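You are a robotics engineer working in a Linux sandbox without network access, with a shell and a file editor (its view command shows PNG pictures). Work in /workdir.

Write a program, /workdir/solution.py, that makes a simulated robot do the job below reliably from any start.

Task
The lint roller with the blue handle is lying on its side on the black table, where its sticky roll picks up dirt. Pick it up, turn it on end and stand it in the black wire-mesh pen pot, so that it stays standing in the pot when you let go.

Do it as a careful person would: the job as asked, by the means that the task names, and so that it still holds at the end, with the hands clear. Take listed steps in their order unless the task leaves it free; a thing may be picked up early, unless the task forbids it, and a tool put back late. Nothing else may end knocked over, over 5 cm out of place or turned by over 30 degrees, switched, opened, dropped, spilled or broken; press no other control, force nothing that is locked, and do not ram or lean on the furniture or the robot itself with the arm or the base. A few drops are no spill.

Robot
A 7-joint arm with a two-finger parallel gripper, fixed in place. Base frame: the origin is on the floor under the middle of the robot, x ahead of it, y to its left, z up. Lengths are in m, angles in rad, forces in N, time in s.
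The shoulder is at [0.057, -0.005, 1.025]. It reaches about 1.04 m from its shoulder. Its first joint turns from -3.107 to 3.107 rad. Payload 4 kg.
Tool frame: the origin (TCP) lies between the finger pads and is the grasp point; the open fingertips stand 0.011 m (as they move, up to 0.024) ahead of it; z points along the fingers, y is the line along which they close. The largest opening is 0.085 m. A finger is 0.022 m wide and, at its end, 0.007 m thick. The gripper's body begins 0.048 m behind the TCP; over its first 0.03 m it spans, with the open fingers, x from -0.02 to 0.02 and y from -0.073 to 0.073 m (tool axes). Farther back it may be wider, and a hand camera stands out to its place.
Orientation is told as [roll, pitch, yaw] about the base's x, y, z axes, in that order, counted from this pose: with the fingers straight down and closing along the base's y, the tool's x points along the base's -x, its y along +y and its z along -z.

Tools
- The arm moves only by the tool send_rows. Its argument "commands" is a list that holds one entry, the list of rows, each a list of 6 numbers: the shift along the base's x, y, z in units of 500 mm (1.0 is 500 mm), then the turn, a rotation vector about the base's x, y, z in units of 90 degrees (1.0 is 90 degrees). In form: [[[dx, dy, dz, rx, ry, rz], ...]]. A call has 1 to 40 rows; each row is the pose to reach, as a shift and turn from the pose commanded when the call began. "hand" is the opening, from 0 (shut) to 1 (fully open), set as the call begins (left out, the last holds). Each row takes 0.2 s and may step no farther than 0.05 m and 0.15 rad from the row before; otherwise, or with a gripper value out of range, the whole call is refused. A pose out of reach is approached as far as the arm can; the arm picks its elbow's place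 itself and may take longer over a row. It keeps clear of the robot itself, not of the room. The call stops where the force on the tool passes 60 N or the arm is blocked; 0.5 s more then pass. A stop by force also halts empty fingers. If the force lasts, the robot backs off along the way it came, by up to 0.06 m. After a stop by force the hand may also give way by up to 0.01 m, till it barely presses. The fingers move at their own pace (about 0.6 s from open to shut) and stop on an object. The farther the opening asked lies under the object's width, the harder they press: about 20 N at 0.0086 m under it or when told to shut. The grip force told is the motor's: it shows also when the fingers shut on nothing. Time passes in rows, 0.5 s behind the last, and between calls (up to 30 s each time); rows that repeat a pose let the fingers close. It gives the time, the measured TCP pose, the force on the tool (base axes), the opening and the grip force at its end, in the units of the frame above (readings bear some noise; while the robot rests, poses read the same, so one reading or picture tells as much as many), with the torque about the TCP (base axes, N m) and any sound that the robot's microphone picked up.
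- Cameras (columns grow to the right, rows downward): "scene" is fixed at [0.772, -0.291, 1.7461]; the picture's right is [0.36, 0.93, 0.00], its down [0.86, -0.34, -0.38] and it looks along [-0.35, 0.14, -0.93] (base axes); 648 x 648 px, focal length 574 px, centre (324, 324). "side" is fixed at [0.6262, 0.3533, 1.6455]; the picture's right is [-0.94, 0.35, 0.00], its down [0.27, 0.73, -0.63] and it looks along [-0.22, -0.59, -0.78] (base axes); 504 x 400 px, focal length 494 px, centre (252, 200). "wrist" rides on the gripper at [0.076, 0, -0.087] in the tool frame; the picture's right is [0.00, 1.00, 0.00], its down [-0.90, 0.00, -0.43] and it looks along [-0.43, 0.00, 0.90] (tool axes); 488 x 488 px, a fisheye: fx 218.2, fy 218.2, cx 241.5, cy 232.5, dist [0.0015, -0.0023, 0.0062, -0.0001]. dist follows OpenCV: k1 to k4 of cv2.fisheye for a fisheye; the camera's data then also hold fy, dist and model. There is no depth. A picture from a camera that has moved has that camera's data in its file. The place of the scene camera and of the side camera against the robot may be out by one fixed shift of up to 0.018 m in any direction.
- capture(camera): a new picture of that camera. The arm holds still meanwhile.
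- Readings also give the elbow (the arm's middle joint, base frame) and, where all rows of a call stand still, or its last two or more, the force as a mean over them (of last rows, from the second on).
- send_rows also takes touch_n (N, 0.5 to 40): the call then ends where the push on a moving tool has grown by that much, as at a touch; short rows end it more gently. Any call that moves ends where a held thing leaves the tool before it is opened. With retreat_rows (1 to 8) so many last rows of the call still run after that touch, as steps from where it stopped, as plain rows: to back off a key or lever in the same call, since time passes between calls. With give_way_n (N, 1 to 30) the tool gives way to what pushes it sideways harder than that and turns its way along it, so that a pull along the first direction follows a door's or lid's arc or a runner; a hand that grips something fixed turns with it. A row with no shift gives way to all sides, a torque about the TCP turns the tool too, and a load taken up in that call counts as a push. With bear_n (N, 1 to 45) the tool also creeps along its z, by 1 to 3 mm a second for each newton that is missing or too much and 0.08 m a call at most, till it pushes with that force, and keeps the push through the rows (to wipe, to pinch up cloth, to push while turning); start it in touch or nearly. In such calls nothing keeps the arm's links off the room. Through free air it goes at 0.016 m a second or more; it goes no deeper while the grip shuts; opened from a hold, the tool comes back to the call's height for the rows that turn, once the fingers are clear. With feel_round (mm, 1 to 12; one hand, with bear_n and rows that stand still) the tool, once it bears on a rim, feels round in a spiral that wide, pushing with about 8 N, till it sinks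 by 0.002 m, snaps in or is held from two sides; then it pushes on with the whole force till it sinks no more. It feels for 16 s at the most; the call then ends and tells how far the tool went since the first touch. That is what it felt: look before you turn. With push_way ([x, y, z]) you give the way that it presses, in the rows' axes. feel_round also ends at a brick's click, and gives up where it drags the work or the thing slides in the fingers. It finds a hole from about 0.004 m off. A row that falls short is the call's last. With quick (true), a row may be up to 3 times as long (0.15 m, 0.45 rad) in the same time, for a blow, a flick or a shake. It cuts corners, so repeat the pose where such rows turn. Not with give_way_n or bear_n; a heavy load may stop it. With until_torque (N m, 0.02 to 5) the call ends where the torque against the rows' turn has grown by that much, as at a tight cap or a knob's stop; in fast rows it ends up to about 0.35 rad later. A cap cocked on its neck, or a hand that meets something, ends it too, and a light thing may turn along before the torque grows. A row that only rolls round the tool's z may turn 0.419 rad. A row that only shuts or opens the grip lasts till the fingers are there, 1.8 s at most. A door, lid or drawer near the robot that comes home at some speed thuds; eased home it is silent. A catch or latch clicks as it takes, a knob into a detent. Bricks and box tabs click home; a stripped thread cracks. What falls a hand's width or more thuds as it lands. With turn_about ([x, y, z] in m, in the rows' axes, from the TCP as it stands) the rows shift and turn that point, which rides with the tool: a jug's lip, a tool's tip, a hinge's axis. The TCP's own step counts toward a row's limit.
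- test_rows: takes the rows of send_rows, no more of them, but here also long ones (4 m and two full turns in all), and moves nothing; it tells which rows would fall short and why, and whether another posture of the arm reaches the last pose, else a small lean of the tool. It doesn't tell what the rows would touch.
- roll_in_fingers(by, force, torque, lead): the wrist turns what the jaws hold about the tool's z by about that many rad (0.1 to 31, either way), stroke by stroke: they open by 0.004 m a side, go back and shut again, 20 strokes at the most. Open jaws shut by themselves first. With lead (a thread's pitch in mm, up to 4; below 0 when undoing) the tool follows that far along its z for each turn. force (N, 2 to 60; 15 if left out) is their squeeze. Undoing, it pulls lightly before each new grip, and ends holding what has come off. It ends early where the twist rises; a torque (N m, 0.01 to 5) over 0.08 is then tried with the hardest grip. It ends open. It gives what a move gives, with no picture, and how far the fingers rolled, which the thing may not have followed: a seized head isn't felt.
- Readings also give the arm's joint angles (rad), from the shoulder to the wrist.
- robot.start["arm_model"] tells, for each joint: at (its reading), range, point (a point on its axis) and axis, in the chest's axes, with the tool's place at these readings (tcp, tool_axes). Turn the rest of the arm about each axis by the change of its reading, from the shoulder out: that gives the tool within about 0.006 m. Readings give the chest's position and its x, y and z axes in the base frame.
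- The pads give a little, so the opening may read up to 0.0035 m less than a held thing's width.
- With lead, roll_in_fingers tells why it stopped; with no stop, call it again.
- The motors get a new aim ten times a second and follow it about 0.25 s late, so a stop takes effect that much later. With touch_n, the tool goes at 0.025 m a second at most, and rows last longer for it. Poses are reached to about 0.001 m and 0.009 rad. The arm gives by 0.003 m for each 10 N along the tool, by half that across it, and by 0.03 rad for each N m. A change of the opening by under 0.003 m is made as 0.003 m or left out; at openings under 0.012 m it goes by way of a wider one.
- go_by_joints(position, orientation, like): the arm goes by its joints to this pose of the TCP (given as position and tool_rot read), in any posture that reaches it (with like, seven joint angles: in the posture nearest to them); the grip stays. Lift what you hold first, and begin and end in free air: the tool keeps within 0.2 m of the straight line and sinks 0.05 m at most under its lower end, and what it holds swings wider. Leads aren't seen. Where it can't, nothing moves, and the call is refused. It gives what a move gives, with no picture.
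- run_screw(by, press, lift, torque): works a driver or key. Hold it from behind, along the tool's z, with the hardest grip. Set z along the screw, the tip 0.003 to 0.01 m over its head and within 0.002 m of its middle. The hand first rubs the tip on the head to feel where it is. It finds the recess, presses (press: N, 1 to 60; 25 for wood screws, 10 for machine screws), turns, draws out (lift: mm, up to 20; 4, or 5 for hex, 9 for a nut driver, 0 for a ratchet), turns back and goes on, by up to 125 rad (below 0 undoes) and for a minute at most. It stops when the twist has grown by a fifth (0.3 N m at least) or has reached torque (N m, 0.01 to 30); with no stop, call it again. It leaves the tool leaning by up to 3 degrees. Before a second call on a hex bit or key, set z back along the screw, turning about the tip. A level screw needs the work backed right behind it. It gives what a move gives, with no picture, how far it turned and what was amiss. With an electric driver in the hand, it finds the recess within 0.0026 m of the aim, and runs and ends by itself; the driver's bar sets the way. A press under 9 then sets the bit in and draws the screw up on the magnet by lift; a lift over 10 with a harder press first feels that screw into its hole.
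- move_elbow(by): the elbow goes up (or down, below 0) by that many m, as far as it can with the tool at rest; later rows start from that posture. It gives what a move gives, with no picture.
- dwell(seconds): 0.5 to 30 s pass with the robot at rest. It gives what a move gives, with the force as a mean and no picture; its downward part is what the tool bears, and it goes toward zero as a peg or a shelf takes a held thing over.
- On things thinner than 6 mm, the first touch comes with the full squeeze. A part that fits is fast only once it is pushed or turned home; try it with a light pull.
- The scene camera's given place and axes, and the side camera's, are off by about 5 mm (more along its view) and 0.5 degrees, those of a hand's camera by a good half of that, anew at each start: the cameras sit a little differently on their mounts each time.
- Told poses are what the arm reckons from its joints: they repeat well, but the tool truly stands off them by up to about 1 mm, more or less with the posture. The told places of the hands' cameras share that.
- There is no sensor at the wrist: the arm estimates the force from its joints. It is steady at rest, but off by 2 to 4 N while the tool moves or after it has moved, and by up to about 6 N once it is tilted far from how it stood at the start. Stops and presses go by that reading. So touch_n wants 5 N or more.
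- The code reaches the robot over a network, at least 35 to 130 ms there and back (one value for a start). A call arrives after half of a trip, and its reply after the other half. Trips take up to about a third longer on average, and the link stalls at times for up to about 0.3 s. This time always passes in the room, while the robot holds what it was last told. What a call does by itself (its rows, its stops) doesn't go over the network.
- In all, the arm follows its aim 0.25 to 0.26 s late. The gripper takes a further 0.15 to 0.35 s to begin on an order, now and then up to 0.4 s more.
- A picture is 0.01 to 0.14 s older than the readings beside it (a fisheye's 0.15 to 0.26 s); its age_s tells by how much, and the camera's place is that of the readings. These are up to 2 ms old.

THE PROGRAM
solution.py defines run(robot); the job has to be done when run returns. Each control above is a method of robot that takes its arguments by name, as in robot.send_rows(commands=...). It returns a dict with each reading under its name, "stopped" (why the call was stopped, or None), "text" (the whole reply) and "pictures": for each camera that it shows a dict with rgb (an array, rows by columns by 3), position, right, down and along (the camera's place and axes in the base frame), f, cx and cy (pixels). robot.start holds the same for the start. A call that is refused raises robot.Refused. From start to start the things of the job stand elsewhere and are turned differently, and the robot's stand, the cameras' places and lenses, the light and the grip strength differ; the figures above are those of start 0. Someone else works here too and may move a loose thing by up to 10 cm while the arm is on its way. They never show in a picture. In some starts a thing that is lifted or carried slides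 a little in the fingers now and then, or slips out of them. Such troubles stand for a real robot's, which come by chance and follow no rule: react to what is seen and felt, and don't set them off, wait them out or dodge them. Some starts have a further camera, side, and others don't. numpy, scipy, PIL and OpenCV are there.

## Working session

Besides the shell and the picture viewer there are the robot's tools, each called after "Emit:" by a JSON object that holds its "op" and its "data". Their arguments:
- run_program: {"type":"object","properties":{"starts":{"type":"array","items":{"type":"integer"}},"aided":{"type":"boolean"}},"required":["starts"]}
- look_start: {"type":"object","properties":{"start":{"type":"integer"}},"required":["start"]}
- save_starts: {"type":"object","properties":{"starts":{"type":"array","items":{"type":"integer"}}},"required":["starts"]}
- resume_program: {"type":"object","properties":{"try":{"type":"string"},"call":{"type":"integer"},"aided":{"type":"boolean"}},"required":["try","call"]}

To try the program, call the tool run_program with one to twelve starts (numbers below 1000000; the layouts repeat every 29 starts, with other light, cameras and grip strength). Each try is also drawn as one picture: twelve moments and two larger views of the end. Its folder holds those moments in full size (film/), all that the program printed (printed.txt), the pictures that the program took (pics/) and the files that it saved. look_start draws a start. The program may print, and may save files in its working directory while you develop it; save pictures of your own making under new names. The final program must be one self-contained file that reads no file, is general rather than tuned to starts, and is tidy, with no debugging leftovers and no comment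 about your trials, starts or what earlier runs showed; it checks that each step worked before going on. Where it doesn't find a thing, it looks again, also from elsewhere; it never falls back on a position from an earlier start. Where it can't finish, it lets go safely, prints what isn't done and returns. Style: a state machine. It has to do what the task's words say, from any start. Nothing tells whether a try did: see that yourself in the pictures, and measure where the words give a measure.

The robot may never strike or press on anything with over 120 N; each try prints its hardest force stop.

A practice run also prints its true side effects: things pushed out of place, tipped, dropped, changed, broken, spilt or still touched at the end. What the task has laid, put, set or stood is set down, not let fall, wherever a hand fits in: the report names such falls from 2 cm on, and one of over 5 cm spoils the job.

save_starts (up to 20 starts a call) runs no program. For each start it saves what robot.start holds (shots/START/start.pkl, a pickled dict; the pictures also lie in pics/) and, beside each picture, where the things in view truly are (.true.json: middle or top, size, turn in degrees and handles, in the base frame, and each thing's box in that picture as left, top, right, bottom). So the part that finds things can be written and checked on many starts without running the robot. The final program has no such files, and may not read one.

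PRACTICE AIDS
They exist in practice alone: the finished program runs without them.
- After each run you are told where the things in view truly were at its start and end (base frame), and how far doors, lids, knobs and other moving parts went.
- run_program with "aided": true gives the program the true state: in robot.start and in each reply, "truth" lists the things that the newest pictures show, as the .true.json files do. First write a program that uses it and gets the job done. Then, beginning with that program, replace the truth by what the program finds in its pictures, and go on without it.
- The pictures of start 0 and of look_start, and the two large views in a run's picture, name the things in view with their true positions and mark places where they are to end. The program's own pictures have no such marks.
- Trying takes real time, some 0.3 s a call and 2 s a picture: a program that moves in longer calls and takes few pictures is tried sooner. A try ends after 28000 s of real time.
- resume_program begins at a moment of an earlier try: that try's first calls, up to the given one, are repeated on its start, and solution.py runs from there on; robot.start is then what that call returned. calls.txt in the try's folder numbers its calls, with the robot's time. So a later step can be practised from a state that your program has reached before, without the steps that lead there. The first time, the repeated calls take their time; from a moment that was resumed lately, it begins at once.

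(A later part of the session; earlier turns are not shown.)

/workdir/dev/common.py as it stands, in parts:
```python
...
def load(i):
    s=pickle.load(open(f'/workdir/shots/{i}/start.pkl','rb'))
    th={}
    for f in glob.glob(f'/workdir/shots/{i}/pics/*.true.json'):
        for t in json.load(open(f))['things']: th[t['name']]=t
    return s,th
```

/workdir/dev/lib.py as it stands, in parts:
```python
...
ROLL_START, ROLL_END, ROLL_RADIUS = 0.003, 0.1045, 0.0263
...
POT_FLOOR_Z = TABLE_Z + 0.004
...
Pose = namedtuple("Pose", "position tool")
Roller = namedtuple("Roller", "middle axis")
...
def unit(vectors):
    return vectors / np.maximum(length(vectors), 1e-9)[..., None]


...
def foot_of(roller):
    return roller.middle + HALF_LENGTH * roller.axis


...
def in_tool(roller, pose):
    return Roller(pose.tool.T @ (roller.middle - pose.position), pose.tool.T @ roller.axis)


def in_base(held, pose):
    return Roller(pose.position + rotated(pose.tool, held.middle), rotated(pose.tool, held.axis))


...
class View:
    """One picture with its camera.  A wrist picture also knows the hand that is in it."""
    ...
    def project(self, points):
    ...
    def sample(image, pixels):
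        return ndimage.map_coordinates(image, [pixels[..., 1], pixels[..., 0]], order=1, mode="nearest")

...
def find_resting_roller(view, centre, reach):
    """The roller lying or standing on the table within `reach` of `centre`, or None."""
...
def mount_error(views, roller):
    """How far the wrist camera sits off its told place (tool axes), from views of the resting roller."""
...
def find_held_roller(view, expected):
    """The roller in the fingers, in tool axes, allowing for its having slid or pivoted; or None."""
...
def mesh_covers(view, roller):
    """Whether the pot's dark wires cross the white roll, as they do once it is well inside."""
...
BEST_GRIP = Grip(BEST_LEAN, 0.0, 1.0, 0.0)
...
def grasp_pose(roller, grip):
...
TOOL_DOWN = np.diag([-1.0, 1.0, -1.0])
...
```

```bash
cd /workdir && md5sum solution.py final_039.py runs/040_start377/solution.py && for d in runs/040_start*; do echo "$d dwell=$(grep -c dwell $d/calls.txt) lines=$(wc -l < $d/calls.txt)"; done; for s in 367 371 374 376 377; do echo "== $s"; awk '{printf "%s:%s:%s ", $1,$2,substr($4,1,4)}' runs/040_start$s/calls.txt; echo; ls runs/040_start$s/pics | grep png | sed 's/.png//' | tr '\n' ' '; echo; done
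```

```text
cc702f751933592e4881ab0b2ab7e603  solution.py
cc702f751933592e4881ab0b2ab7e603  final_039.py
cc702f751933592e4881ab0b2ab7e603  runs/040_start377/solution.py
runs/040_start366 dwell=1 lines=40
runs/040_start367 dwell=1 lines=57
runs/040_start368 dwell=1 lines=61
runs/040_start369 dwell=1 lines=57
runs/040_start370 dwell=1 lines=55
runs/040_start371 dwell=1 lines=47
runs/040_start372 dwell=1 lines=54
runs/040_start373 dwell=1 lines=38
runs/040_start374 dwell=4 lines=110
runs/040_start375 dwell=1 lines=59
runs/040_start376 dwell=2 lines=78
runs/040_start377 dwell=4 lines=174
== 367
1:5.8:go_b 2:5.9:test 3:5.9:capt 4:11.0:send 5:11.1:capt 6:16.1:send 7:16.2:capt 8:18.4:send 9:20.6:send 10:20.7:capt 11:20.9:capt 12:23.8:send 13:25.9:send 14:25.9:capt 15:26.7:test 16:30.4:send 17:32.5:send 18:34.5:send 19:36.5:send 20:39.0:send 21:39.1:capt 22:42.0:go_b 23:42.0:test 24:42.1:capt 25:42.3:capt 26:42.5:capt 27:44.1:send 28:46.2:send 29:46.3:capt 30:46.5:capt 31:46.7:capt 32:49.5:send 33:51.5:send 34:51.5:capt 35:53.7:send 36:53.7:capt 37:54.2:capt 38:54.6:test 39:60.1:send 40:60.2:capt 41:60.8:test 42:63.5:send 43:63.6:capt 44:64.1:test 45:65.3:send 46:65.3:capt 47:65.8:test 48:71.2:send 49:71.2:capt 50:74.2:send 51:76.8:send 52:76.9:capt 53:79.8:send 54:82.8:send 55:84.8:send 56:86.3:dwel 57:86.4:capt 
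000_scene 000_side 000_wrist 004_wrist 007_wrist 010_wrist 013_wrist 014_scene 017_wrist 027_wrist 030_wrist 031_scene 032_side 035_wrist 036_scene 037_side 040_wrist 043_wrist 044_scene 048_wrist 051_wrist 055_wrist 059_wrist 063_wrist 069_wrist 
== 371
1:13.1:go_b 2:13.1:test 3:13.2:capt 4:18.3:send 5:18.4:capt 6:23.5:send 7:23.5:capt 8:24.8:go_b 9:24.9:test 10:24.9:capt 11:27.3:send 12:29.5:send 13:29.5:capt 14:29.8:capt 15:32.9:send 16:34.8:send 17:34.9:capt 18:37.1:send 19:37.2:capt 20:37.7:capt 21:38.1:test 22:44.0:send 23:50.0:send 24:50.0:capt 25:50.6:capt 26:50.8:test 27:54.5:send 28:54.6:capt 29:55.1:capt 30:55.5:test 31:57.7:send 32:57.7:capt 33:58.3:test 34:60.6:send 35:60.7:capt 36:61.2:capt 37:61.4:test 38:66.7:send 39:66.8:capt 40:68.7:send 41:71.9:send 42:71.9:capt 43:74.7:send 44:77.7:send 45:79.7:send 46:81.2:dwel 47:81.2:capt 
000_scene 000_side 000_wrist 004_wrist 007_wrist 010_wrist 013_wrist 017_wrist 018_scene 022_wrist 024_wrist 025_scene 031_wrist 032_scene 035_wrist 036_scene 039_wrist 043_wrist 044_scene 048_wrist 052_wrist 058_wrist 
== 374
1:10.4:go_b 2:10.6:test 3:10.7:capt 4:15.9:send 5:16.1:capt 6:21.3:send 7:21.4:capt 8:21.9:capt 9:23.1:go_b 10:23.2:test 11:23.4:capt 12:23.8:capt 13:26.1:send 14:28.4:send 15:28.5:capt 16:28.9:capt 17:32.0:send 18:34.2:send 19:34.4:capt 20:37.2:send 21:37.4:capt 22:37.9:capt 23:38.3:test 24:43.6:send 25:46.4:send 26:48.4:send 27:50.2:send 28:52.3:send 29:54.4:dwel 30:54.6:capt 31:54.7:capt 32:54.9:capt 33:59.7:go_b 34:59.8:test 35:59.9:capt 36:61.8:send 37:64.0:send 38:64.2:capt 39:64.5:capt 40:67.4:send 41:69.7:send 42:69.8:capt 43:72.1:send 44:72.2:capt 45:72.8:capt 46:73.3:test 47:75.1:send 48:77.2:send 49:79.0:send 50:81.4:send 51:83.7:dwel 52:83.8:capt 53:84.0:capt 54:84.1:capt 55:86.5:go_b 56:86.7:test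 57:86.8:capt 58:88.7:send 59:90.9:send 60:91.1:capt 61:91.4:capt 62:94.5:send 63:96.5:send 64:96.6:capt 65:99.1:send 66:99.3:capt 67:99.9:capt 68:100.4:test 69:106.1:send 70:108.3:send 71:110.2:send 72:112.2:send 73:114.3:dwel 74:114.5:capt 75:114.6:capt 76:114.8:capt 77:126.2:go_b 78:126.3:test 79:126.5:capt 80:126.8:capt 81:128.6:send 82:130.8:send 83:130.9:capt 84:131.3:capt 85:134.4:send 86:136.6:send 87:136.8:capt 88:139.6:send 89:139.8:capt 90:140.4:capt 91:140.9:test 92:147.1:send 93:147.2:capt 94:147.9:test 95:150.8:send 96:150.9:capt 97:151.5:test 98:152.8:send 99:152.9:capt 100:153.6:test 101:159.0:send 102:159.1:capt 103:162.4:send 104:165.7:send 105:165.8:capt 106:168.7:send 107:171.7:send 108:173.7:send 109:175.4:dwel 110:175.5:capt 
000_scene 000_side 000_wrist 004_wrist 007_wrist 010_wrist 011_scene 014_wrist 015_scene 018_wrist 019_scene 023_wrist 025_wrist 026_scene 036_scene 037_side 038_wrist 042_wrist 045_wrist 046_scene 050_wrist 052_wrist 053_scene 061_scene 062_side 063_wrist 066_wrist 070_wrist 071_scene 075_wrist 077_wrist 078_scene 087_scene 088_side 089_wrist 093_wrist 094_scene 097_wrist 098_scene 101_wrist 104_wrist 105_scene 108_wrist 112_wrist 115_wrist 119_wrist 122_wrist 128_wrist 
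== 376
1:9.0:go_b 2:9.0:test 3:9.1:capt 4:14.2:send 5:14.3:capt 6:19.4:send 7:19.4:capt 8:19.7:capt 9:22.0:send 10:24.2:send 11:24.3:capt 12:24.5:capt 13:27.6:send 14:29.7:send 15:29.8:capt 16:30.4:test 17:36.0:send 18:38.1:send 19:40.1:send 20:42.0:send 21:44.6:send 22:44.6:capt 23:47.5:go_b 24:47.6:test 25:47.6:capt 26:49.4:send 27:51.7:send 28:51.8:capt 29:52.0:capt 30:55.0:send 31:57.0:send 32:57.0:capt 33:59.2:send 34:59.2:capt 35:60.0:test 36:65.8:send 37:68.0:send 38:69.7:send 39:71.3:send 40:73.3:dwel 41:73.4:capt 42:73.5:capt 43:73.5:capt 44:85.0:go_b 45:85.1:test 46:85.1:capt 47:86.3:go_b 48:86.5:test 49:86.5:capt 50:88.3:send 51:90.4:send 52:90.5:capt 53:93.4:send 54:95.4:send 55:95.4:capt 56:98.2:send 57:98.2:capt 58:99.0:test 59:105.8:send 60:105.8:capt 61:106.4:capt 62:106.6:test 63:110.3:send 64:110.4:capt 65:111.0:test 66:112.3:send 67:112.3:capt 68:112.9:test 69:118.3:send 70:118.3:capt 71:120.3:send 72:123.2:send 73:123.2:capt 74:126.0:send 75:128.9:send 76:130.9:send 77:132.6:dwel 78:132.6:capt 
000_scene 000_side 000_wrist 004_wrist 007_wrist 010_wrist 011_scene 014_wrist 015_scene 019_wrist 028_wrist 032_wrist 035_wrist 036_scene 039_wrist 042_wrist 051_scene 052_side 053_wrist 057_wrist 060_wrist 064_wrist 067_wrist 070_wrist 074_wrist 075_scene 078_wrist 082_wrist 086_wrist 089_wrist 095_wrist 
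== 377
1:15.1:go_b 2:15.2:test 3:15.2:capt 4:20.4:send 5:20.4:capt 6:25.5:send 7:25.6:capt 8:27.9:send 9:30.1:send 10:30.1:capt 11:30.4:capt 12:33.3:send 13:35.4:send 14:35.5:capt 15:37.8:send 16:37.9:capt 17:38.4:capt 18:38.7:test 19:42.4:send 20:44.6:send 21:46.3:send 22:48.1:send 23:50.2:dwel 24:50.2:capt 25:50.3:capt 26:50.4:capt 27:54.2:go_b 28:54.3:test 29:54.4:capt 30:56.1:send 31:58.3:send 32:58.5:capt 33:61.4:send 34:63.6:send 35:63.6:capt 36:65.8:send 37:65.8:capt 38:66.6:test 39:68.1:send 40:70.3:send 41:72.1:send 42:75.0:send 43:77.1:dwel 44:77.3:capt 45:77.4:capt 46:77.5:capt 47:79.9:go_b 48:79.9:test 49:80.0:capt 50:81.8:send 51:84.0:send 52:84.0:capt 53:87.0:send 54:89.0:send 55:89.0:capt 56:91.2:send 57:91.3:capt 58:92.1:test 59:96.1:send 60:98.1:send 61:99.9:send 62:101.8:send 63:103.9:dwel 64:103.9:capt 65:104.0:capt 66:104.1:capt 67:108.3:go_b 68:108.4:test 69:108.4:capt 70:110.2:send 71:112.4:send 72:112.5:capt 73:115.5:send 74:117.4:send 75:117.5:capt 76:119.8:send 77:119.9:capt 78:120.7:test 79:127.2:send 80:127.3:capt 81:127.9:capt 82:128.1:test 83:131.8:send 84:131.9:capt 85:132.4:test 86:133.6:send 87:133.7:capt 88:134.2:test 89:139.8:send 90:139.8:capt 91:143.4:send 92:143.5:capt 93:144.1:test 94:149.4:send 95:149.5:capt 96:153.1:send 97:153.2:test 98:156.8:send 99:156.8:capt 100:157.3:test 101:162.7:send 102:162.8:capt 103:166.3:send 104:166.4:capt 105:166.9:test 106:172.3:send 107:172.4:capt 108:175.9:send 109:176.0:test 110:177.2:send 111:177.2:capt 112:177.8:test 113:183.1:send 114:183.2:capt 115:186.8:send 116:186.8:capt 117:187.3:test 118:192.7:send 119:192.7:capt 120:196.3:send 121:196.4:test 122:200.2:send 123:200.2:capt 124:200.7:test 125:206.3:send 126:206.3:capt 127:209.9:send 128:209.9:capt 129:210.4:test 130:216.0:send 131:216.1:capt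 132:219.6:send 133:219.7:test 134:220.9:send 135:220.9:capt 136:221.4:test 137:226.8:send 138:226.9:capt 139:230.4:send 140:230.5:capt 141:231.0:test 142:236.6:send 143:236.6:capt 144:240.2:send 145:240.3:test 146:245.2:send 147:250.2:send 148:250.3:capt 149:250.8:test 150:251.9:send 151:252.0:capt 152:252.6:test 153:257.9:send 154:258.0:capt 155:261.6:send 156:261.6:capt 157:262.1:test 158:267.5:send 159:267.5:capt 160:271.1:send 161:271.2:test 162:274.8:send 163:274.8:capt 164:275.3:test 165:280.9:send 166:280.9:capt 167:282.9:send 168:285.4:send 169:285.4:capt 170:288.4:send 171:291.4:send 172:293.3:send 173:294.9:dwel 174:294.9:capt 
000_scene 000_side 000_wrist 004_wrist 007_wrist 010_wrist 013_wrist 014_scene 018_wrist 020_wrist 021_scene 030_scene 031_side 032_wrist 035_wrist 039_wrist 043_wrist 045_wrist 055_scene 056_side 057_wrist 060_wrist 064_wrist 068_wrist 070_wrist 079_scene 080_side 081_wrist 084_wrist 088_wrist 092_wrist 094_wrist 098_wrist 099_scene 102_wrist 105_wrist 109_wrist 111_wrist 115_wrist 119_wrist 123_wrist 126_wrist 129_wrist 134_wrist 137_wrist 140_wrist 143_wrist 148_wrist 151_wrist 153_wrist 157_wrist 161_wrist 164_wrist 167_wrist 170_wrist 176_wrist 179_wrist 182_wrist 185_wrist 188_wrist 192_wrist 196_wrist 199_wrist 205_wrist 
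```

View /workdir/runs/040_start377/film.png

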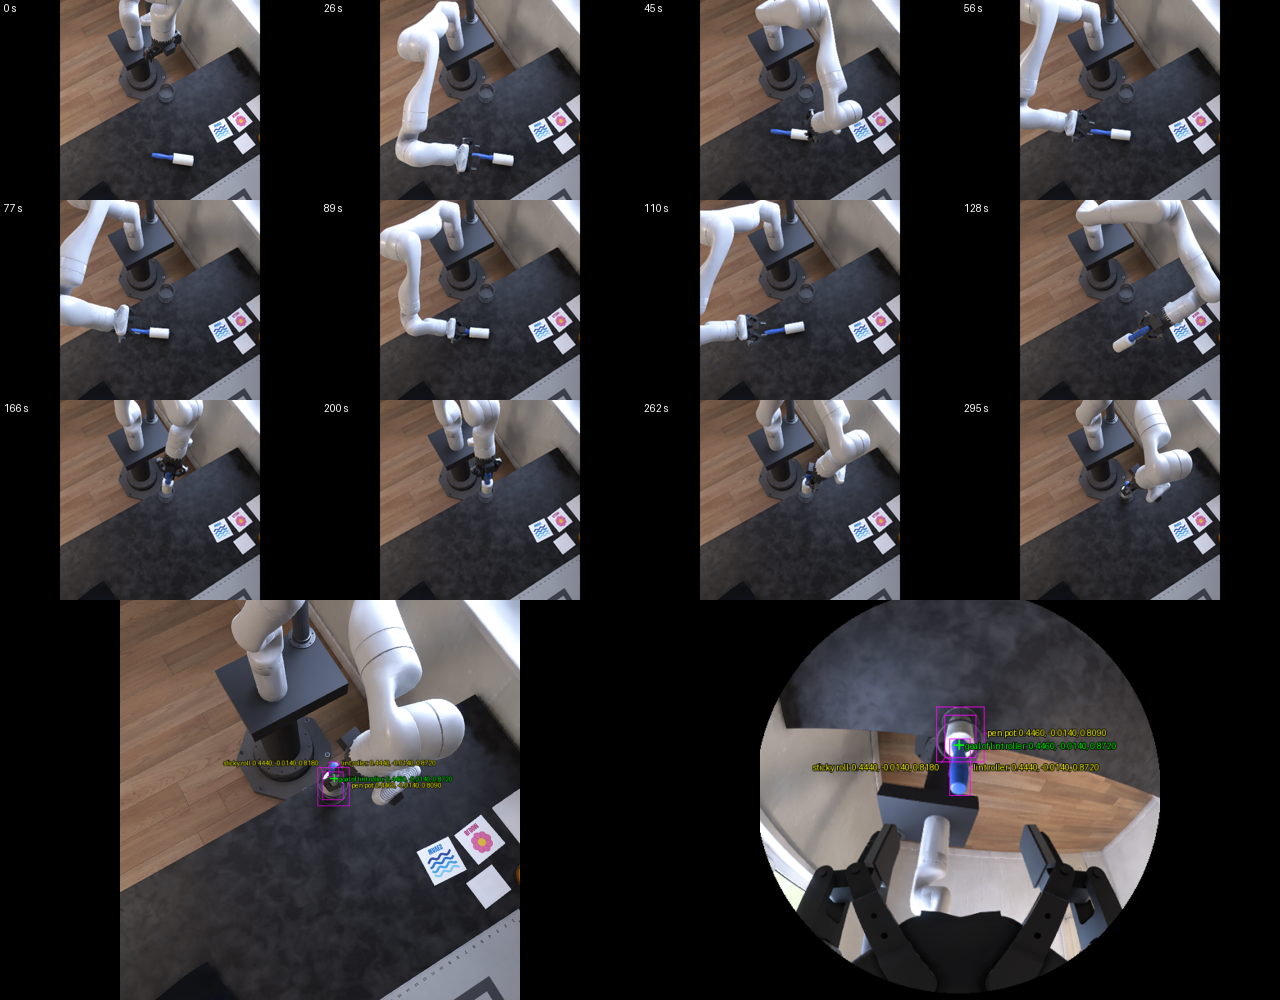

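```bash
cd /workdir && cat > /tmp/sheet.py <<'EOF'
from PIL import Image, ImageDraw
import os
def sheet(items,name,cols=4,sz=380,crop=None):
    rows=(len(items)+cols-1)//cols
    im=Image.new('RGB',(cols*sz,rows*sz))
    for k,p in enumerate(items):
        a=Image.open(p).convert('RGB')
        if crop: a=a.crop(crop)
        a=a.resize((sz,sz),Image.LANCZOS)
        ImageDraw.Draw(a).text((3,3),p.split('/')[1][-3:]+' '+os.path.basename(p)[:-4],fill=(255,255,0))
        im.paste(a,((k%cols)*sz,(k//cols)*sz))
    im.save(name)
EOF
python - <<'EOF'
import sys; sys.path.insert(0,'/tmp')
from sheet import sheet
d='runs/040_start377/pics/'
sheet([d+f'{n}_wrist.png' for n in ['098','105','109','115','126','140','182','196']],'/tmp/s377.png',crop=(110,40,380,310))
EOF
cat runs/040_start377/pics/109_wrist.json; ls dev src
```

```text
{"position": [0.4468, 0.0995, 0.9955], "right": [0.9999, -0.0079, -0.0089], "down": [-0.0001, -0.7567, 0.6536], "along": [-0.0119, -0.6536, -0.7567], "f": 218.2, "cx": 241.5, "cy": 232.5, "fy": 218.2, "dist": [0.0015, -0.0023, 0.0062, -0.0001], "model": "fisheye", "age_s": 0.207}dev:
calib.py
calib2.py
common.py
debug_tail.py
drops.py
events.py
fails_drop.pkl
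fails_pot.pkl
fails_roller.pkl
handview.py
holds.py
inhand.py
kin.py
landings.py
landings2.py
landings3.py
lib.py
lib_old.py
lying.pkl
mk_lying.py
mk_pots.py
mounts.pkl
ortho.py
pick.py
pots.pkl
prof.py
reach.py
rect.py
scn_giveup.py
scn_moved.py
scn_prop.py
scn_resume.py
scn_stand.py
scn_tail.py
show_held.py
show_lying.py
t_carry.py
t_chroma.py
t_cover.py
t_held.py
t_held2.py
t_log.py
t_lying.py
t_mesh.py
t_mount.py
t_near.py
t_over.py
t_plan.py
t_pot.py
t_pots.py
t_prop.py
t_prop2.py
t_prop3.py
t_relay.py
t_ring.py
t_start.py
t_tail.py
t_tilt.py
t_verify.py
t_verify2.py
t_why.py
tile.py

src:
10_head.py
20_vision.py
30_plan.py
40_arm.py
50_job.py
```

View /tmp/s377.png

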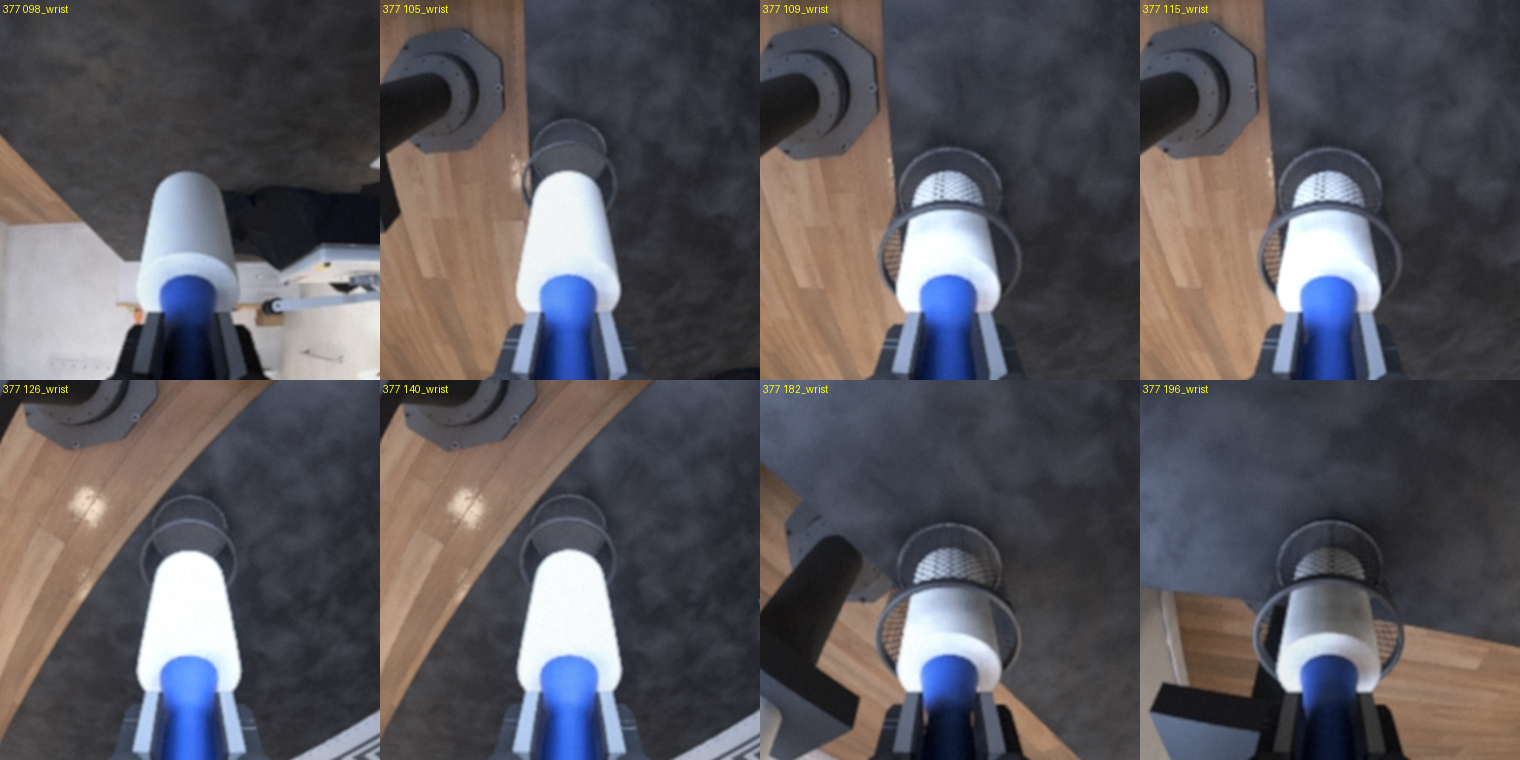

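```bash
cd /workdir && cat dev/t_mesh.py; echo ------; cat dev/holds.py | head -60; echo -----; cat dev/common.py | head -60; echo ----; cat dev/debug_tail.py; cat build.sh
```

```text
from common import *
import sys
exec(open('lib.py').read().replace(".mean() > 0.05",".mean()"))
R={}
for run in sorted(sum([glob.glob('../runs/'+a) for a in sys.argv[1:]],[])):
    for tag,cam,p,rd,truth,x in pickle.load(open(f'{run}/log.pkl','rb')):
        th={t['name']:t for t in truth or []}
        if cam!='wrist' or 'sticky roll' not in th or 'lint roller' not in th: continue
        hand=Pose(np.array(rd['position']),Rot.from_euler('xyz',rd['tool_rot']).as_matrix()@TOOL_DOWN)
        v=View(cam,p,hand,rd['grip_width'])
        if x['mount'] is not None: v.position+=hand.tool@x['mount']
        t=Roller(np.array(th['lint roller']['centre']),unit(np.array(th['sticky roll']['axis'])))
        R.setdefault(tag,[]).append(mesh_covers(v,t))
for k,v in R.items(): print(k,len(v),np.round(np.percentile(v,[0,10,50,90,100]),3))
------
import glob,re,numpy as np
out=[]
for f in sorted(glob.glob('runs/0[1-9]*/trace.txt')):
    state=None; first=None; w=None
    for l in open(f):
        m=re.match(r'^([A-Z_]+) ',l)
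        if m: state=m.group(1)
        m=re.search(r' w ([\d.]+) ',l)
        if m: w=float(m.group(1))*1000
        m=re.search(r'find_held_roller (None|station (\S+) lean (\S+) side (\S+) off (\S+))',l)
        if m:
            if m.group(1)=='None': print(f[5:-10],state,'None'); continue
            v=np.array([float(m.group(i)) for i in (2,3,5)]+[w])
            if state=='TAKE': first=v
            elif state in('LIFT','ALIGN','LOWER') and first is not None: out.append((f[5:-10],state,v-first))
D=np.array([o[2] for o in out]); print(len(D),'station lean off opening: pct 50/90/99',np.round(np.percentile(abs(D),[50,90,99],axis=0),1).tolist())
seen=set()
for o in out:
    if (abs(o[2])>[7,7,7,1.1]).any() and o[0] not in seen: print(o[0],o[1],np.round(o[2],1)); seen.add(o[0])
-----
import pickle,json,glob,os,numpy as np,cv2
from scipy.spatial.transform import Rotation as Rot
def load(i):
    s=pickle.load(open(f'/workdir/shots/{i}/start.pkl','rb'))
    th={}
    for f in glob.glob(f'/workdir/shots/{i}/pics/*.true.json'):
        for t in json.load(open(f))['things']: th[t['name']]=t
    return s,th
----


# ======== development only ========
import pickle as _pk, time as _time
_LOG = []; _OUT = []
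def _p(*a):
    _OUT.append(' '.join(str(x) for x in a)); open('trace.txt', 'w').write('\n'.join(_OUT) + '\n')
class _Spy:
    def __init__(s, robot): s._r = robot; s.start = robot.start; s.Refused = robot.Refused; s.last = robot.start; s.job = None; s.n = 0; s.truth = {t['name']: t for t in robot.start.get('truth') or []}
    def __getattr__(s, name):
        f = getattr(s._r, name)
        def call(**kw):
            s.n += 1
            try: r = f(**kw)
            except s._r.Refused as e:
                _p('   #%d' % s.n, name, 'REFUSED', str(e)[:200]); raise
            if name == 'capture':
                s.truth = {t['name']: t for t in r.get('truth') or []}
                j = s.job
                _LOG.append((s.state, kw['camera'], r['pictures'][kw['camera']], {k: v for k, v in s.last.items() if k not in ('pictures', 'truth')}, r.get('truth'), dict(n=s.n, mount=j.arm.mount, held=j.held and tuple(j.held), pot=j.planner.pot, roller=j.roller and tuple(j.roller))))
            elif name == 'test_rows':
                if r.get('would fall short'): _p('   #%d' % s.n, 'test_rows short', str(r['would fall short'])[:160])
            else:
                s.last = r
                _p('   #%d' % s.n, name, len(kw['commands'][0]) if 'commands' in kw else '', {k: v for k, v in kw.items() if k in ('hand', 'touch_n')}, 't', r['time_s'], 'p', np.round(r['position'], 3), 'F', r['ft_force'], 'w', r['grip_width'], r['gripper_force'], 'q', np.round(r['joint angles'], 2), r['stopped'] or '', {k: v for k, v in r.items() if k not in s.start and k not in ('stopped', 'text', 'pictures', 'truth') and 'mean' not in k and 'joints allow' not in k} or '')
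            return r
        return call
def run(robot):
    np.set_printoptions(precision=3, suppress=True, linewidth=220)
    spy = _Spy(robot); job = spy.job = Job(spy); seq = []; g = globals()
    def true_roller():
        t = spy.truth
        if 'lint roller' in t and 'sticky roll' in t: return Roller(np.array(t['lint roller']['centre']), unit(np.array(t['sticky roll']['axis'])))
    def wrap_fn(name, report):
        f = g[name]
        def w(*a):
            r = f(*a); _p('     ', name, report(r, *a)); return r
        g[name] = w
    def rep_roller(r, view, *a):
        t = true_roller()
        if r is None: return view.camera + ' None'
        return '%s %s %s' % (view.camera, r.middle, r.axis) + (' ERR %s ax %.1f' % (np.round(1000 * (r.middle - t.middle), 1), np.degrees(length(r.axis - t.axis))) if t else '')
    def rep_held(r, view, e):
        t = true_roller()
        if r is None: return 'None'
        o = 'station %.1f lean %.1f side %.1f off %.1f' % (-1000 * r.middle @ r.axis, np.degrees(np.arctan2(r.axis[2], r.axis[0])), np.degrees(r.axis[1]), 1000 * np.cross(r.axis, r.middle)[1])
        if t:
            b = in_base(r, view.hand); o += ' ERRfoot %s ax %.1f' % (np.round(1000 * (b.middle + .108 * b.axis - t.middle - .108 * t.axis), 1), np.degrees(length(b.axis - t.axis)))
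        return o
    def rep_pot(r, view, centre, reach, roller=None):
        t = spy.truth.get('pen pot'); pl, sc = g['_last']
        return '%s %s score %.2f at %s' % (view.camera, 'None' if r is None else 'ok', sc, pl[:2]) + (' ERR %s' % np.round(1000 * (pl[:2] - t['centre'][:2]), 1) if t else '')
    pm = g['pot_match']
    def pm2(*a): g['_last'] = pm(*a); return g['_last']
    g['pot_match'] = pm2
    wrap_fn('find_resting_roller', rep_roller); wrap_fn('find_potted_roller', rep_roller); wrap_fn('find_propped_roller', rep_roller); wrap_fn('find_held_roller', rep_held); wrap_fn('find_pot', rep_pot)
    wrap_fn('mount_error', lambda r, *a: r if r is None else np.round(1000 * r, 1))
    for st in State:
        if st is State.END: continue
        def mk(st, f):
            def w():
                spy.state = st.name; seq.append(st.name[:4].lower())
                _p(st.name, ('lean %.0f bank %.0f face %d pot %d' % (*np.degrees(job.grasp.grip[:2]), job.grasp.grip.facing, job.grasp.for_pot)) if st is State.TAKE else '')
                return f()
            return w
        setattr(job, st.name.lower(), mk(st, getattr(job, st.name.lower())))
    if '_scenario' in g: _scenario(job)
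    try: job.run()
    finally:
        print(' '.join(seq), 't', spy.last['time_s']); _pk.dump(_LOG, open('log.pkl', 'wb'))
#!/bin/bash
# build.sh [dev]
cd /workdir
python3 - "$1" <<'PY'
import glob,sys
s="\n\n\n".join(open(f).read().strip("\n") for f in sorted(glob.glob('src/*.py')))+"\n"
open('dev/lib.py','w').write(s)
if sys.argv[1]=='dev': s+=open('dev/debug_tail.py').read()
open('solution.py','w').write(s)
PY
python3 -c "import solution" && wc -l solution.py
```

Emit:
{"op": "save_starts", "data": {"starts": [377]}}

```text
shots/377: start.pkl, pics/000_scene.true.json, pics/000_wrist.true.json, pics/000_side.true.json
```

```bash
cd /workdir && ls runs/*/log.pkl | sed 's#/log.pkl##' | cut -d_ -f1 | uniq -c | tr '\n' ' '; nproc; cat dev/scn_resume.py dev/scn_tail.py
```

```text
      1 runs/003       2 runs/004       2 runs/005       3 runs/006      12 runs/007      12 runs/008      12 runs/009      12 runs/010       4 runs/011      12 runs/012      12 runs/013      12 runs/014      12 runs/016       3 runs/017       6 runs/019      12 runs/020      12 runs/024      12 runs/025      12 runs/026      12 runs/028      12 runs/029       2 runs/031       1 runs/033       1 runs/034       3 runs/035       3 runs/036       2 runs/037       1 runs/038 2


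_run0 = run
def run(robot):
    """Resume test: the resumed reply has no pictures, so take some."""
    pics = {}
    for cam in ('scene', 'side', 'wrist'):
        try: pics[cam] = robot.capture(camera=cam)['pictures'][cam]
        except robot.Refused: pass
    robot.start['pictures'] = pics
    _run0(robot)


def _scenario(job):
    seed = int(np.asarray(job.robot.start['pictures']['scene']['rgb']).astype(np.int64).sum()) % 100003
    rng = np.random.default_rng(seed); arm = job.arm; real = arm.follow; done = []
    def follow(path, step=0.026, touch=None):
        r = real(path, step, touch)
        if r and step == 0.022 and not done:
            done.append(1); held = job.held; goal = path[-1]; job.see_held()
            stood = upright_pose(job.held, job.upending_place, job.bearing)
            real([raised(stood, 0.008)], step=0.01); real([raised(stood, -0.005)], step=0.001, touch=5)
            arm.set_hand(GRASP_OPENING)
            slide, pivot = rng.uniform(0.055, 0.075), rng.uniform(-0.35, 0.35)
            real([Pose(stood.position + slide * UP, stood.tool @ turn((0, pivot, 0)))], step=0.008)
            print('EVENT slide %.3f pivot %.2f' % (slide, pivot), arm.grip()); job.held = held
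            real([goal], step=0.01)
        return r
    arm.follow = follow
```

```bash
cd /workdir/dev && cat > mk_mesh.py <<'EOF'
"""Dataset of wrist views with a held roller: (name, lowered?, picture, hand, opening, mount, roller in base)."""
from common import *
from PIL import Image
exec(open('lib.py').read())
D=[]
for f in sorted(glob.glob('../runs/0*/log.pkl')):
    if int(f.split('/')[2][:3])<12: continue
    for tag,cam,p,rd,truth,x in pickle.load(open(f,'rb')):
        if cam!='wrist' or tag not in('LIFT','UPEND','ALIGN','LOWER') or x.get('held') is None: continue
        hand=Pose(np.array(rd['position']),Rot.from_euler('xyz',rd['tool_rot']).as_matrix()@TOOL_DOWN)
        r=in_base(Roller(*x['held']),hand)
        if tag=='LOWER' and foot_of(r)[2]>POT_FLOOR_Z+0.04: continue
        if tag=='UPEND':
            v=View(cam,p,hand,rd['grip_width'])
            if x['mount'] is not None: v.position+=hand.tool@x['mount']
            h=find_held_roller(v,Roller(*x['held']))
            if h is None: continue
            r=in_base(h,hand)
        if tag=='LIFT': continue
        D.append((f[8:-8]+':'+tag+str(x['n']),tag=='LOWER',p,tuple(hand),rd['grip_width'],x['mount'],tuple(r)))
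s,_=load(377)
w=s['pictures']['wrist']; tool0=Rot.from_euler('xyz',s['tool_rot']).as_matrix()@TOOL_DOWN
A=np.array([w['right'],w['down'],w['along']])@tool0; c=(np.array(w['position'])-s['position'])@tool0
def view(n,opening):
    d=f'../runs/040_start377/pics/{n:03d}_wrist'
    p=json.load(open(d+'.json')); p['rgb']=np.array(Image.open(d+'.png').convert('RGB'))
    tool=Rot.from_matrix(np.array([p['right'],p['down'],p['along']]).T@A).as_matrix()
    return View('wrist',p,Pose(np.array(p['position'])-tool@c,tool),opening)
v1,v2=view(4,.085),view(7,.085)
r=find_resting_roller(v1,np.array([.753,-.159,.786]),.15); mount=mount_error([v1,v2],r); print('mount',mount)
held=in_tool(r,grasp_pose(r,BEST_GRIP))
for n in (92,94,98,102,105,109,111,115,119,123,126,129,134,137,140,143,148,151,153,157,161,164,167,170,176,179,182,185,188,192,196,199):
    v=view(n,.021); v.position+=v.hand.tool@mount
    h=find_held_roller(v,held)
    if h is None: print(n,None); continue
    held=h; b=in_base(h,v.hand); low=foot_of(b)[2]<POT_FLOOR_Z+0.04 and b.axis[2]<-.9
    print(n,'station %.3f'%(-h.middle@h.axis),'lean %.0f'%np.degrees(np.arctan2(h.axis[2],h.axis[0])),'foot',foot_of(b).round(3),'lowered' if low else '',mesh_covers(v,b))
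    if n>=98: D.append((f'377:{n}',low,v.picture,tuple(v.hand),.021,mount,tuple(b)))
pickle.dump(D,open('mesh.pkl','wb')); print(len(D),sum(d[1] for d in D))
EOF
time python mk_mesh.py
```

```text
mount [-0.00028508 -0.00254126  0.00527266]
92 station -0.032 lean 35 foot [ 0.591 -0.111  0.786]  False
94 station -0.032 lean 35 foot [ 0.591 -0.111  0.867]  False
98 station -0.042 lean 76 foot [ 0.666 -0.196  0.918]  False
102 station -0.046 lean 76 foot [ 0.442 -0.009  0.879]  False
105 station -0.047 lean 75 foot [ 0.444 -0.014  0.882]  False
109 station -0.048 lean 75 foot [ 0.444 -0.015  0.776] lowered False
111 station -0.048 lean 75 foot [ 0.445 -0.015  0.883]  False
115 station -0.048 lean 75 foot [ 0.443 -0.015  0.775] lowered False
119 station -0.046 lean 75 foot [ 0.444 -0.014  0.884]  False
123 station -0.047 lean 75 foot [ 0.446 -0.015  0.777] lowered False
126 station -0.046 lean 75 foot [ 0.446 -0.014  0.882]  False
129 station -0.046 lean 75 foot [ 0.446 -0.015  0.775] lowered False
134 station -0.046 lean 75 foot [ 0.446 -0.015  0.881]  False
137 station -0.046 lean 75 foot [ 0.446 -0.015  0.776] lowered False
140 station -0.045 lean 75 foot [ 0.447 -0.014  0.885]  False
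143 station -0.045 lean 75 foot [ 0.445 -0.015  0.777] lowered False
148 station -0.044 lean 75 foot [ 0.446 -0.014  0.885]  False
151 station -0.045 lean 75 foot [ 0.446 -0.012  0.776] lowered False
153 station -0.044 lean 75 foot [ 0.445 -0.011  0.884]  False
157 station -0.045 lean 75 foot [ 0.447 -0.014  0.777] lowered False
161 station -0.044 lean 75 foot [ 0.447 -0.014  0.883]  False
164 station -0.045 lean 75 foot [ 0.445 -0.013  0.777] lowered False
167 station -0.045 lean 74 foot [ 0.445 -0.012  0.883]  False
170 station -0.045 lean 75 foot [ 0.446 -0.014  0.776] lowered False
176 station -0.046 lean 74 foot [ 0.447 -0.012  0.882]  False
179 station -0.047 lean 74 foot [ 0.443 -0.014  0.884]  False
182 station -0.047 lean 74 foot [ 0.444 -0.015  0.776] lowered False
185 station -0.047 lean 73 foot [ 0.444 -0.015  0.881]  False
188 station -0.045 lean 74 foot [ 0.444 -0.014  0.778] lowered False
192 station -0.044 lean 74 foot [ 0.444 -0.014  0.884]  True
196 station -0.044 lean 74 foot [ 0.443 -0.013  0.775] lowered True
199 station -0.044 lean 74 foot [ 0.443 -0.013  0.766] lowered True
559 155
real	0m59.452s
user	0m57.033s
sys	0m1.836s
```

```bash
cd /workdir/dev && cat > t_mesh2.py <<'EOF'
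from common import *
exec(open('lib.py').read())
D=pickle.load(open('mesh.pkl','rb'))
V=[]
for name,low,p,hand,op,mount,r in D:
    hand=Pose(*hand); v=View('wrist',p,hand,op)
    if mount is not None: v.position+=hand.tool@mount
    r=Roller(*r)
    if r.axis[2]>-.9: continue
    V.append((name,low,v,r))
def old(view, roller):
    sideways = unit(np.cross(roller.axis, roller.middle - view.position))
    stations, sides = np.meshgrid(np.linspace(0.015, 0.085, 71), np.linspace(-0.5, 0.5, 7) * ROLL_RADIUS)
    points = roller.middle + stations[..., None] * roller.axis + sides[..., None] * sideways
    shades = np.log(view.sample(view.grey, view.project(points)) + 10)
    return np.abs(shades - ndimage.uniform_filter1d(shades, 21, axis=1)).mean()
def new(a,b,w,ang,stat):
    def f(view, roller):
        sideways = unit(np.cross(roller.axis, roller.middle - view.position))
        facing = np.cross(roller.axis, sideways)
        stations, angles = (g[..., None] for g in np.meshgrid(np.linspace(a, b, 31), np.linspace(-ang, ang, 31)))
        points = roller.middle + stations * roller.axis + ROLL_RADIUS * (np.cos(angles) * facing + np.sin(angles) * sideways)
        shades = np.log(view.sample(view.grey, view.project(points)) + 10)
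        return stat(np.abs(shades - ndimage.uniform_filter(shades, w)))
    return f
low=np.array([x[1] for x in V]); is377=np.array([x[0].startswith('377') for x in V])
def rep(n,f):
    m=np.array([f(v,r) for _,_,v,r in V])
    print('%-28s in: min %.3f p5 %.3f med %.3f | 377 in: min %.3f | out: med %.3f p99 %.3f max %.3f  ratio %.1f'%(n,m[low].min(),np.percentile(m[low],5),np.median(m[low]),m[low&is377].min(),np.median(m[~low]),np.percentile(m[~low],99),m[~low].max(),m[low].min()/m[~low].max()), V[np.flatnonzero(low)[m[low].argmin()]][0], V[np.flatnonzero(~low)[m[~low].argmax()]][0])
print(low.sum(),(~low).sum())
rep('old',old)
for a,b in ((.05,.09),(.06,.09),(.065,.095),(.055,.085)):
    for w in (9,15):
        for sn,stat in (('mean',np.mean),('med',np.median)):
            rep(f'{a} {b} {w} {sn}',new(a,b,w,.55,stat))
EOF
time python t_mesh2.py
```

```text
155 403
old                          in: min 0.004 p5 0.021 med 0.164 | 377 in: min 0.018 | out: med 0.004 p99 0.032 max 0.067  ratio 0.1 013_start10:LOWER39 377:192
0.05 0.09 9 mean             in: min 0.009 p5 0.068 med 0.181 | 377 in: min 0.065 | out: med 0.007 p99 0.014 max 0.094  ratio 0.1 013_start10:LOWER39 014_start235:ALIGN25
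0.05 0.09 9 med              in: min 0.006 p5 0.040 med 0.149 | 377 in: min 0.035 | out: med 0.004 p99 0.011 max 0.012  ratio 0.5 013_start10:LOWER39 025_start286:UPEND20
0.05 0.09 15 mean            in: min 0.017 p5 0.100 med 0.183 | 377 in: min 0.090 | out: med 0.013 p99 0.022 max 0.171  ratio 0.1 013_start3:LOWER60 014_start235:ALIGN25
0.05 0.09 15 med             in: min 0.012 p5 0.059 med 0.154 | 377 in: min 0.050 | out: med 0.009 p99 0.017 max 0.037  ratio 0.3 013_start3:LOWER60 014_start235:ALIGN25
0.06 0.09 9 mean             in: min 0.008 p5 0.042 med 0.179 | 377 in: min 0.033 | out: med 0.006 p99 0.014 max 0.090  ratio 0.1 013_start10:LOWER39 014_start235:ALIGN25
0.06 0.09 9 med              in: min 0.006 p5 0.029 med 0.147 | 377 in: min 0.025 | out: med 0.004 p99 0.011 max 0.012  ratio 0.5 013_start10:LOWER39 025_start286:ALIGN26
0.06 0.09 15 mean            in: min 0.016 p5 0.055 med 0.182 | 377 in: min 0.039 | out: med 0.012 p99 0.021 max 0.164  ratio 0.1 013_start3:LOWER60 014_start235:ALIGN25
0.06 0.09 15 med             in: min 0.013 p5 0.038 med 0.152 | 377 in: min 0.031 | out: med 0.009 p99 0.017 max 0.042  ratio 0.3 013_start3:LOWER60 014_start235:ALIGN25
0.065 0.095 9 mean           in: min 0.008 p5 0.030 med 0.172 | 377 in: min 0.023 | out: med 0.006 p99 0.014 max 0.091  ratio 0.1 013_start10:LOWER39 014_start235:ALIGN25
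0.065 0.095 9 med            in: min 0.006 p5 0.024 med 0.142 | 377 in: min 0.018 | out: med 0.004 p99 0.011 max 0.016  ratio 0.4 013_start10:LOWER39 014_start235:ALIGN25
0.065 0.095 15 mean          in: min 0.017 p5 0.035 med 0.176 | 377 in: min 0.026 | out: med 0.012 p99 0.023 max 0.164  ratio 0.1 013_start3:LOWER60 014_start235:ALIGN25
0.065 0.095 15 med           in: min 0.013 p5 0.028 med 0.149 | 377 in: min 0.020 | out: med 0.008 p99 0.017 max 0.042  ratio 0.3 013_start10:LOWER39 014_start235:ALIGN25
0.055 0.085 9 mean           in: min 0.008 p5 0.057 med 0.182 | 377 in: min 0.045 | out: med 0.006 p99 0.014 max 0.088  ratio 0.1 013_start10:LOWER39 014_start235:ALIGN25
0.055 0.085 9 med            in: min 0.005 p5 0.037 med 0.149 | 377 in: min 0.033 | out: med 0.004 p99 0.011 max 0.013  ratio 0.4 013_start10:LOWER39 025_start286:UPEND20
0.055 0.085 15 mean          in: min 0.016 p5 0.089 med 0.185 | 377 in: min 0.061 | out: med 0.013 p99 0.021 max 0.165  ratio 0.1 013_start3:LOWER60 014_start235:ALIGN25
0.055 0.085 15 med           in: min 0.012 p5 0.053 med 0.154 | 377 in: min 0.046 | out: med 0.009 p99 0.017 max 0.023  ratio 0.5 013_start10:LOWER39 014_start235:ALIGN25
real	0m5.292s
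user	0m4.290s
sys	0m1.124s
```

```bash
cd /workdir/dev && sed -i '/^rep(.old/,$d' t_mesh2.py && cat > t_mesh3.py <<'EOF'
exec(open('t_mesh2.py').read())
from PIL import Image, ImageDraw
f=new(.05,.09,9,.55,np.median)
m=np.array([f(v,r) for _,_,v,r in V]); o=np.array([old(v,r) for _,_,v,r in V])
idx=list(np.flatnonzero(low)[np.argsort(m[low])][:8])+list(np.flatnonzero(~low)[np.argsort(-m[~low])][:2])+[i for i,x in enumerate(V) if x[0] in('014_start235:ALIGN25','377:192')]
print([(V[i][0],round(float(m[i]),3),round(float(o[i]),3)) for i in np.flatnonzero(low)[np.argsort(m[low])][:24]])
im=Image.new('RGB',(4*380,3*380))
for k,i in enumerate(idx):
    name,l,v,r=V[i]
    sideways = unit(np.cross(r.axis, r.middle - v.position)); facing=np.cross(r.axis,sideways)
    c=v.project(r.middle+.06*r.axis); x0,y0=int(c[0]-60),int(c[1]-60)
    a=Image.fromarray(np.asarray(v.picture['rgb'],np.uint8)).crop((x0,y0,x0+120,y0+120)).resize((380,380),Image.BICUBIC); d=ImageDraw.Draw(a)
    for s in (.05,.09):
        for an in np.linspace(-.55,.55,5):
            q=(v.project(r.middle+s*r.axis+ROLL_RADIUS*(np.cos(an)*facing+np.sin(an)*sideways))+.5-(x0,y0))*380/120
            d.ellipse((q[0]-1.5,q[1]-1.5,q[0]+1.5,q[1]+1.5),fill=(255,0,0))
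    d.text((3,3),f'{name} {l} {m[i]:.3f} old {o[i]:.3f}',fill=(255,255,0)); im.paste(a,((k%4)*380,(k//4)*380))
im.save('/tmp/mesh.png')
EOF
python t_mesh3.py
```

```text
155 403
[('013_start10:LOWER39', 0.006, 0.004), ('013_start5:LOWER49', 0.009, 0.008), ('013_start8:LOWER56', 0.009, 0.008), ('013_start1:LOWER36', 0.01, 0.01), ('013_start3:LOWER60', 0.01, 0.011), ('377:129', 0.035, 0.018), ('377:143', 0.036, 0.02), ('377:123', 0.039, 0.022), ('377:137', 0.041, 0.022), ('377:199', 0.042, 0.093), ('377:115', 0.042, 0.023), ('377:109', 0.043, 0.026), ('377:164', 0.045, 0.023), ('377:151', 0.048, 0.025), ('377:170', 0.049, 0.026), ('377:157', 0.05, 0.025), ('377:196', 0.063, 0.081), ('377:188', 0.064, 0.042), ('377:182', 0.065, 0.044), ('025_start282:LOWER46', 0.067, 0.009), ('028_start316:LOWER35', 0.069, 0.059), ('014_start236:LOWER30', 0.088, 0.153), ('013_start7:LOWER53', 0.089, 0.148), ('020_start268:LOWER52', 0.09, 0.153)]
```

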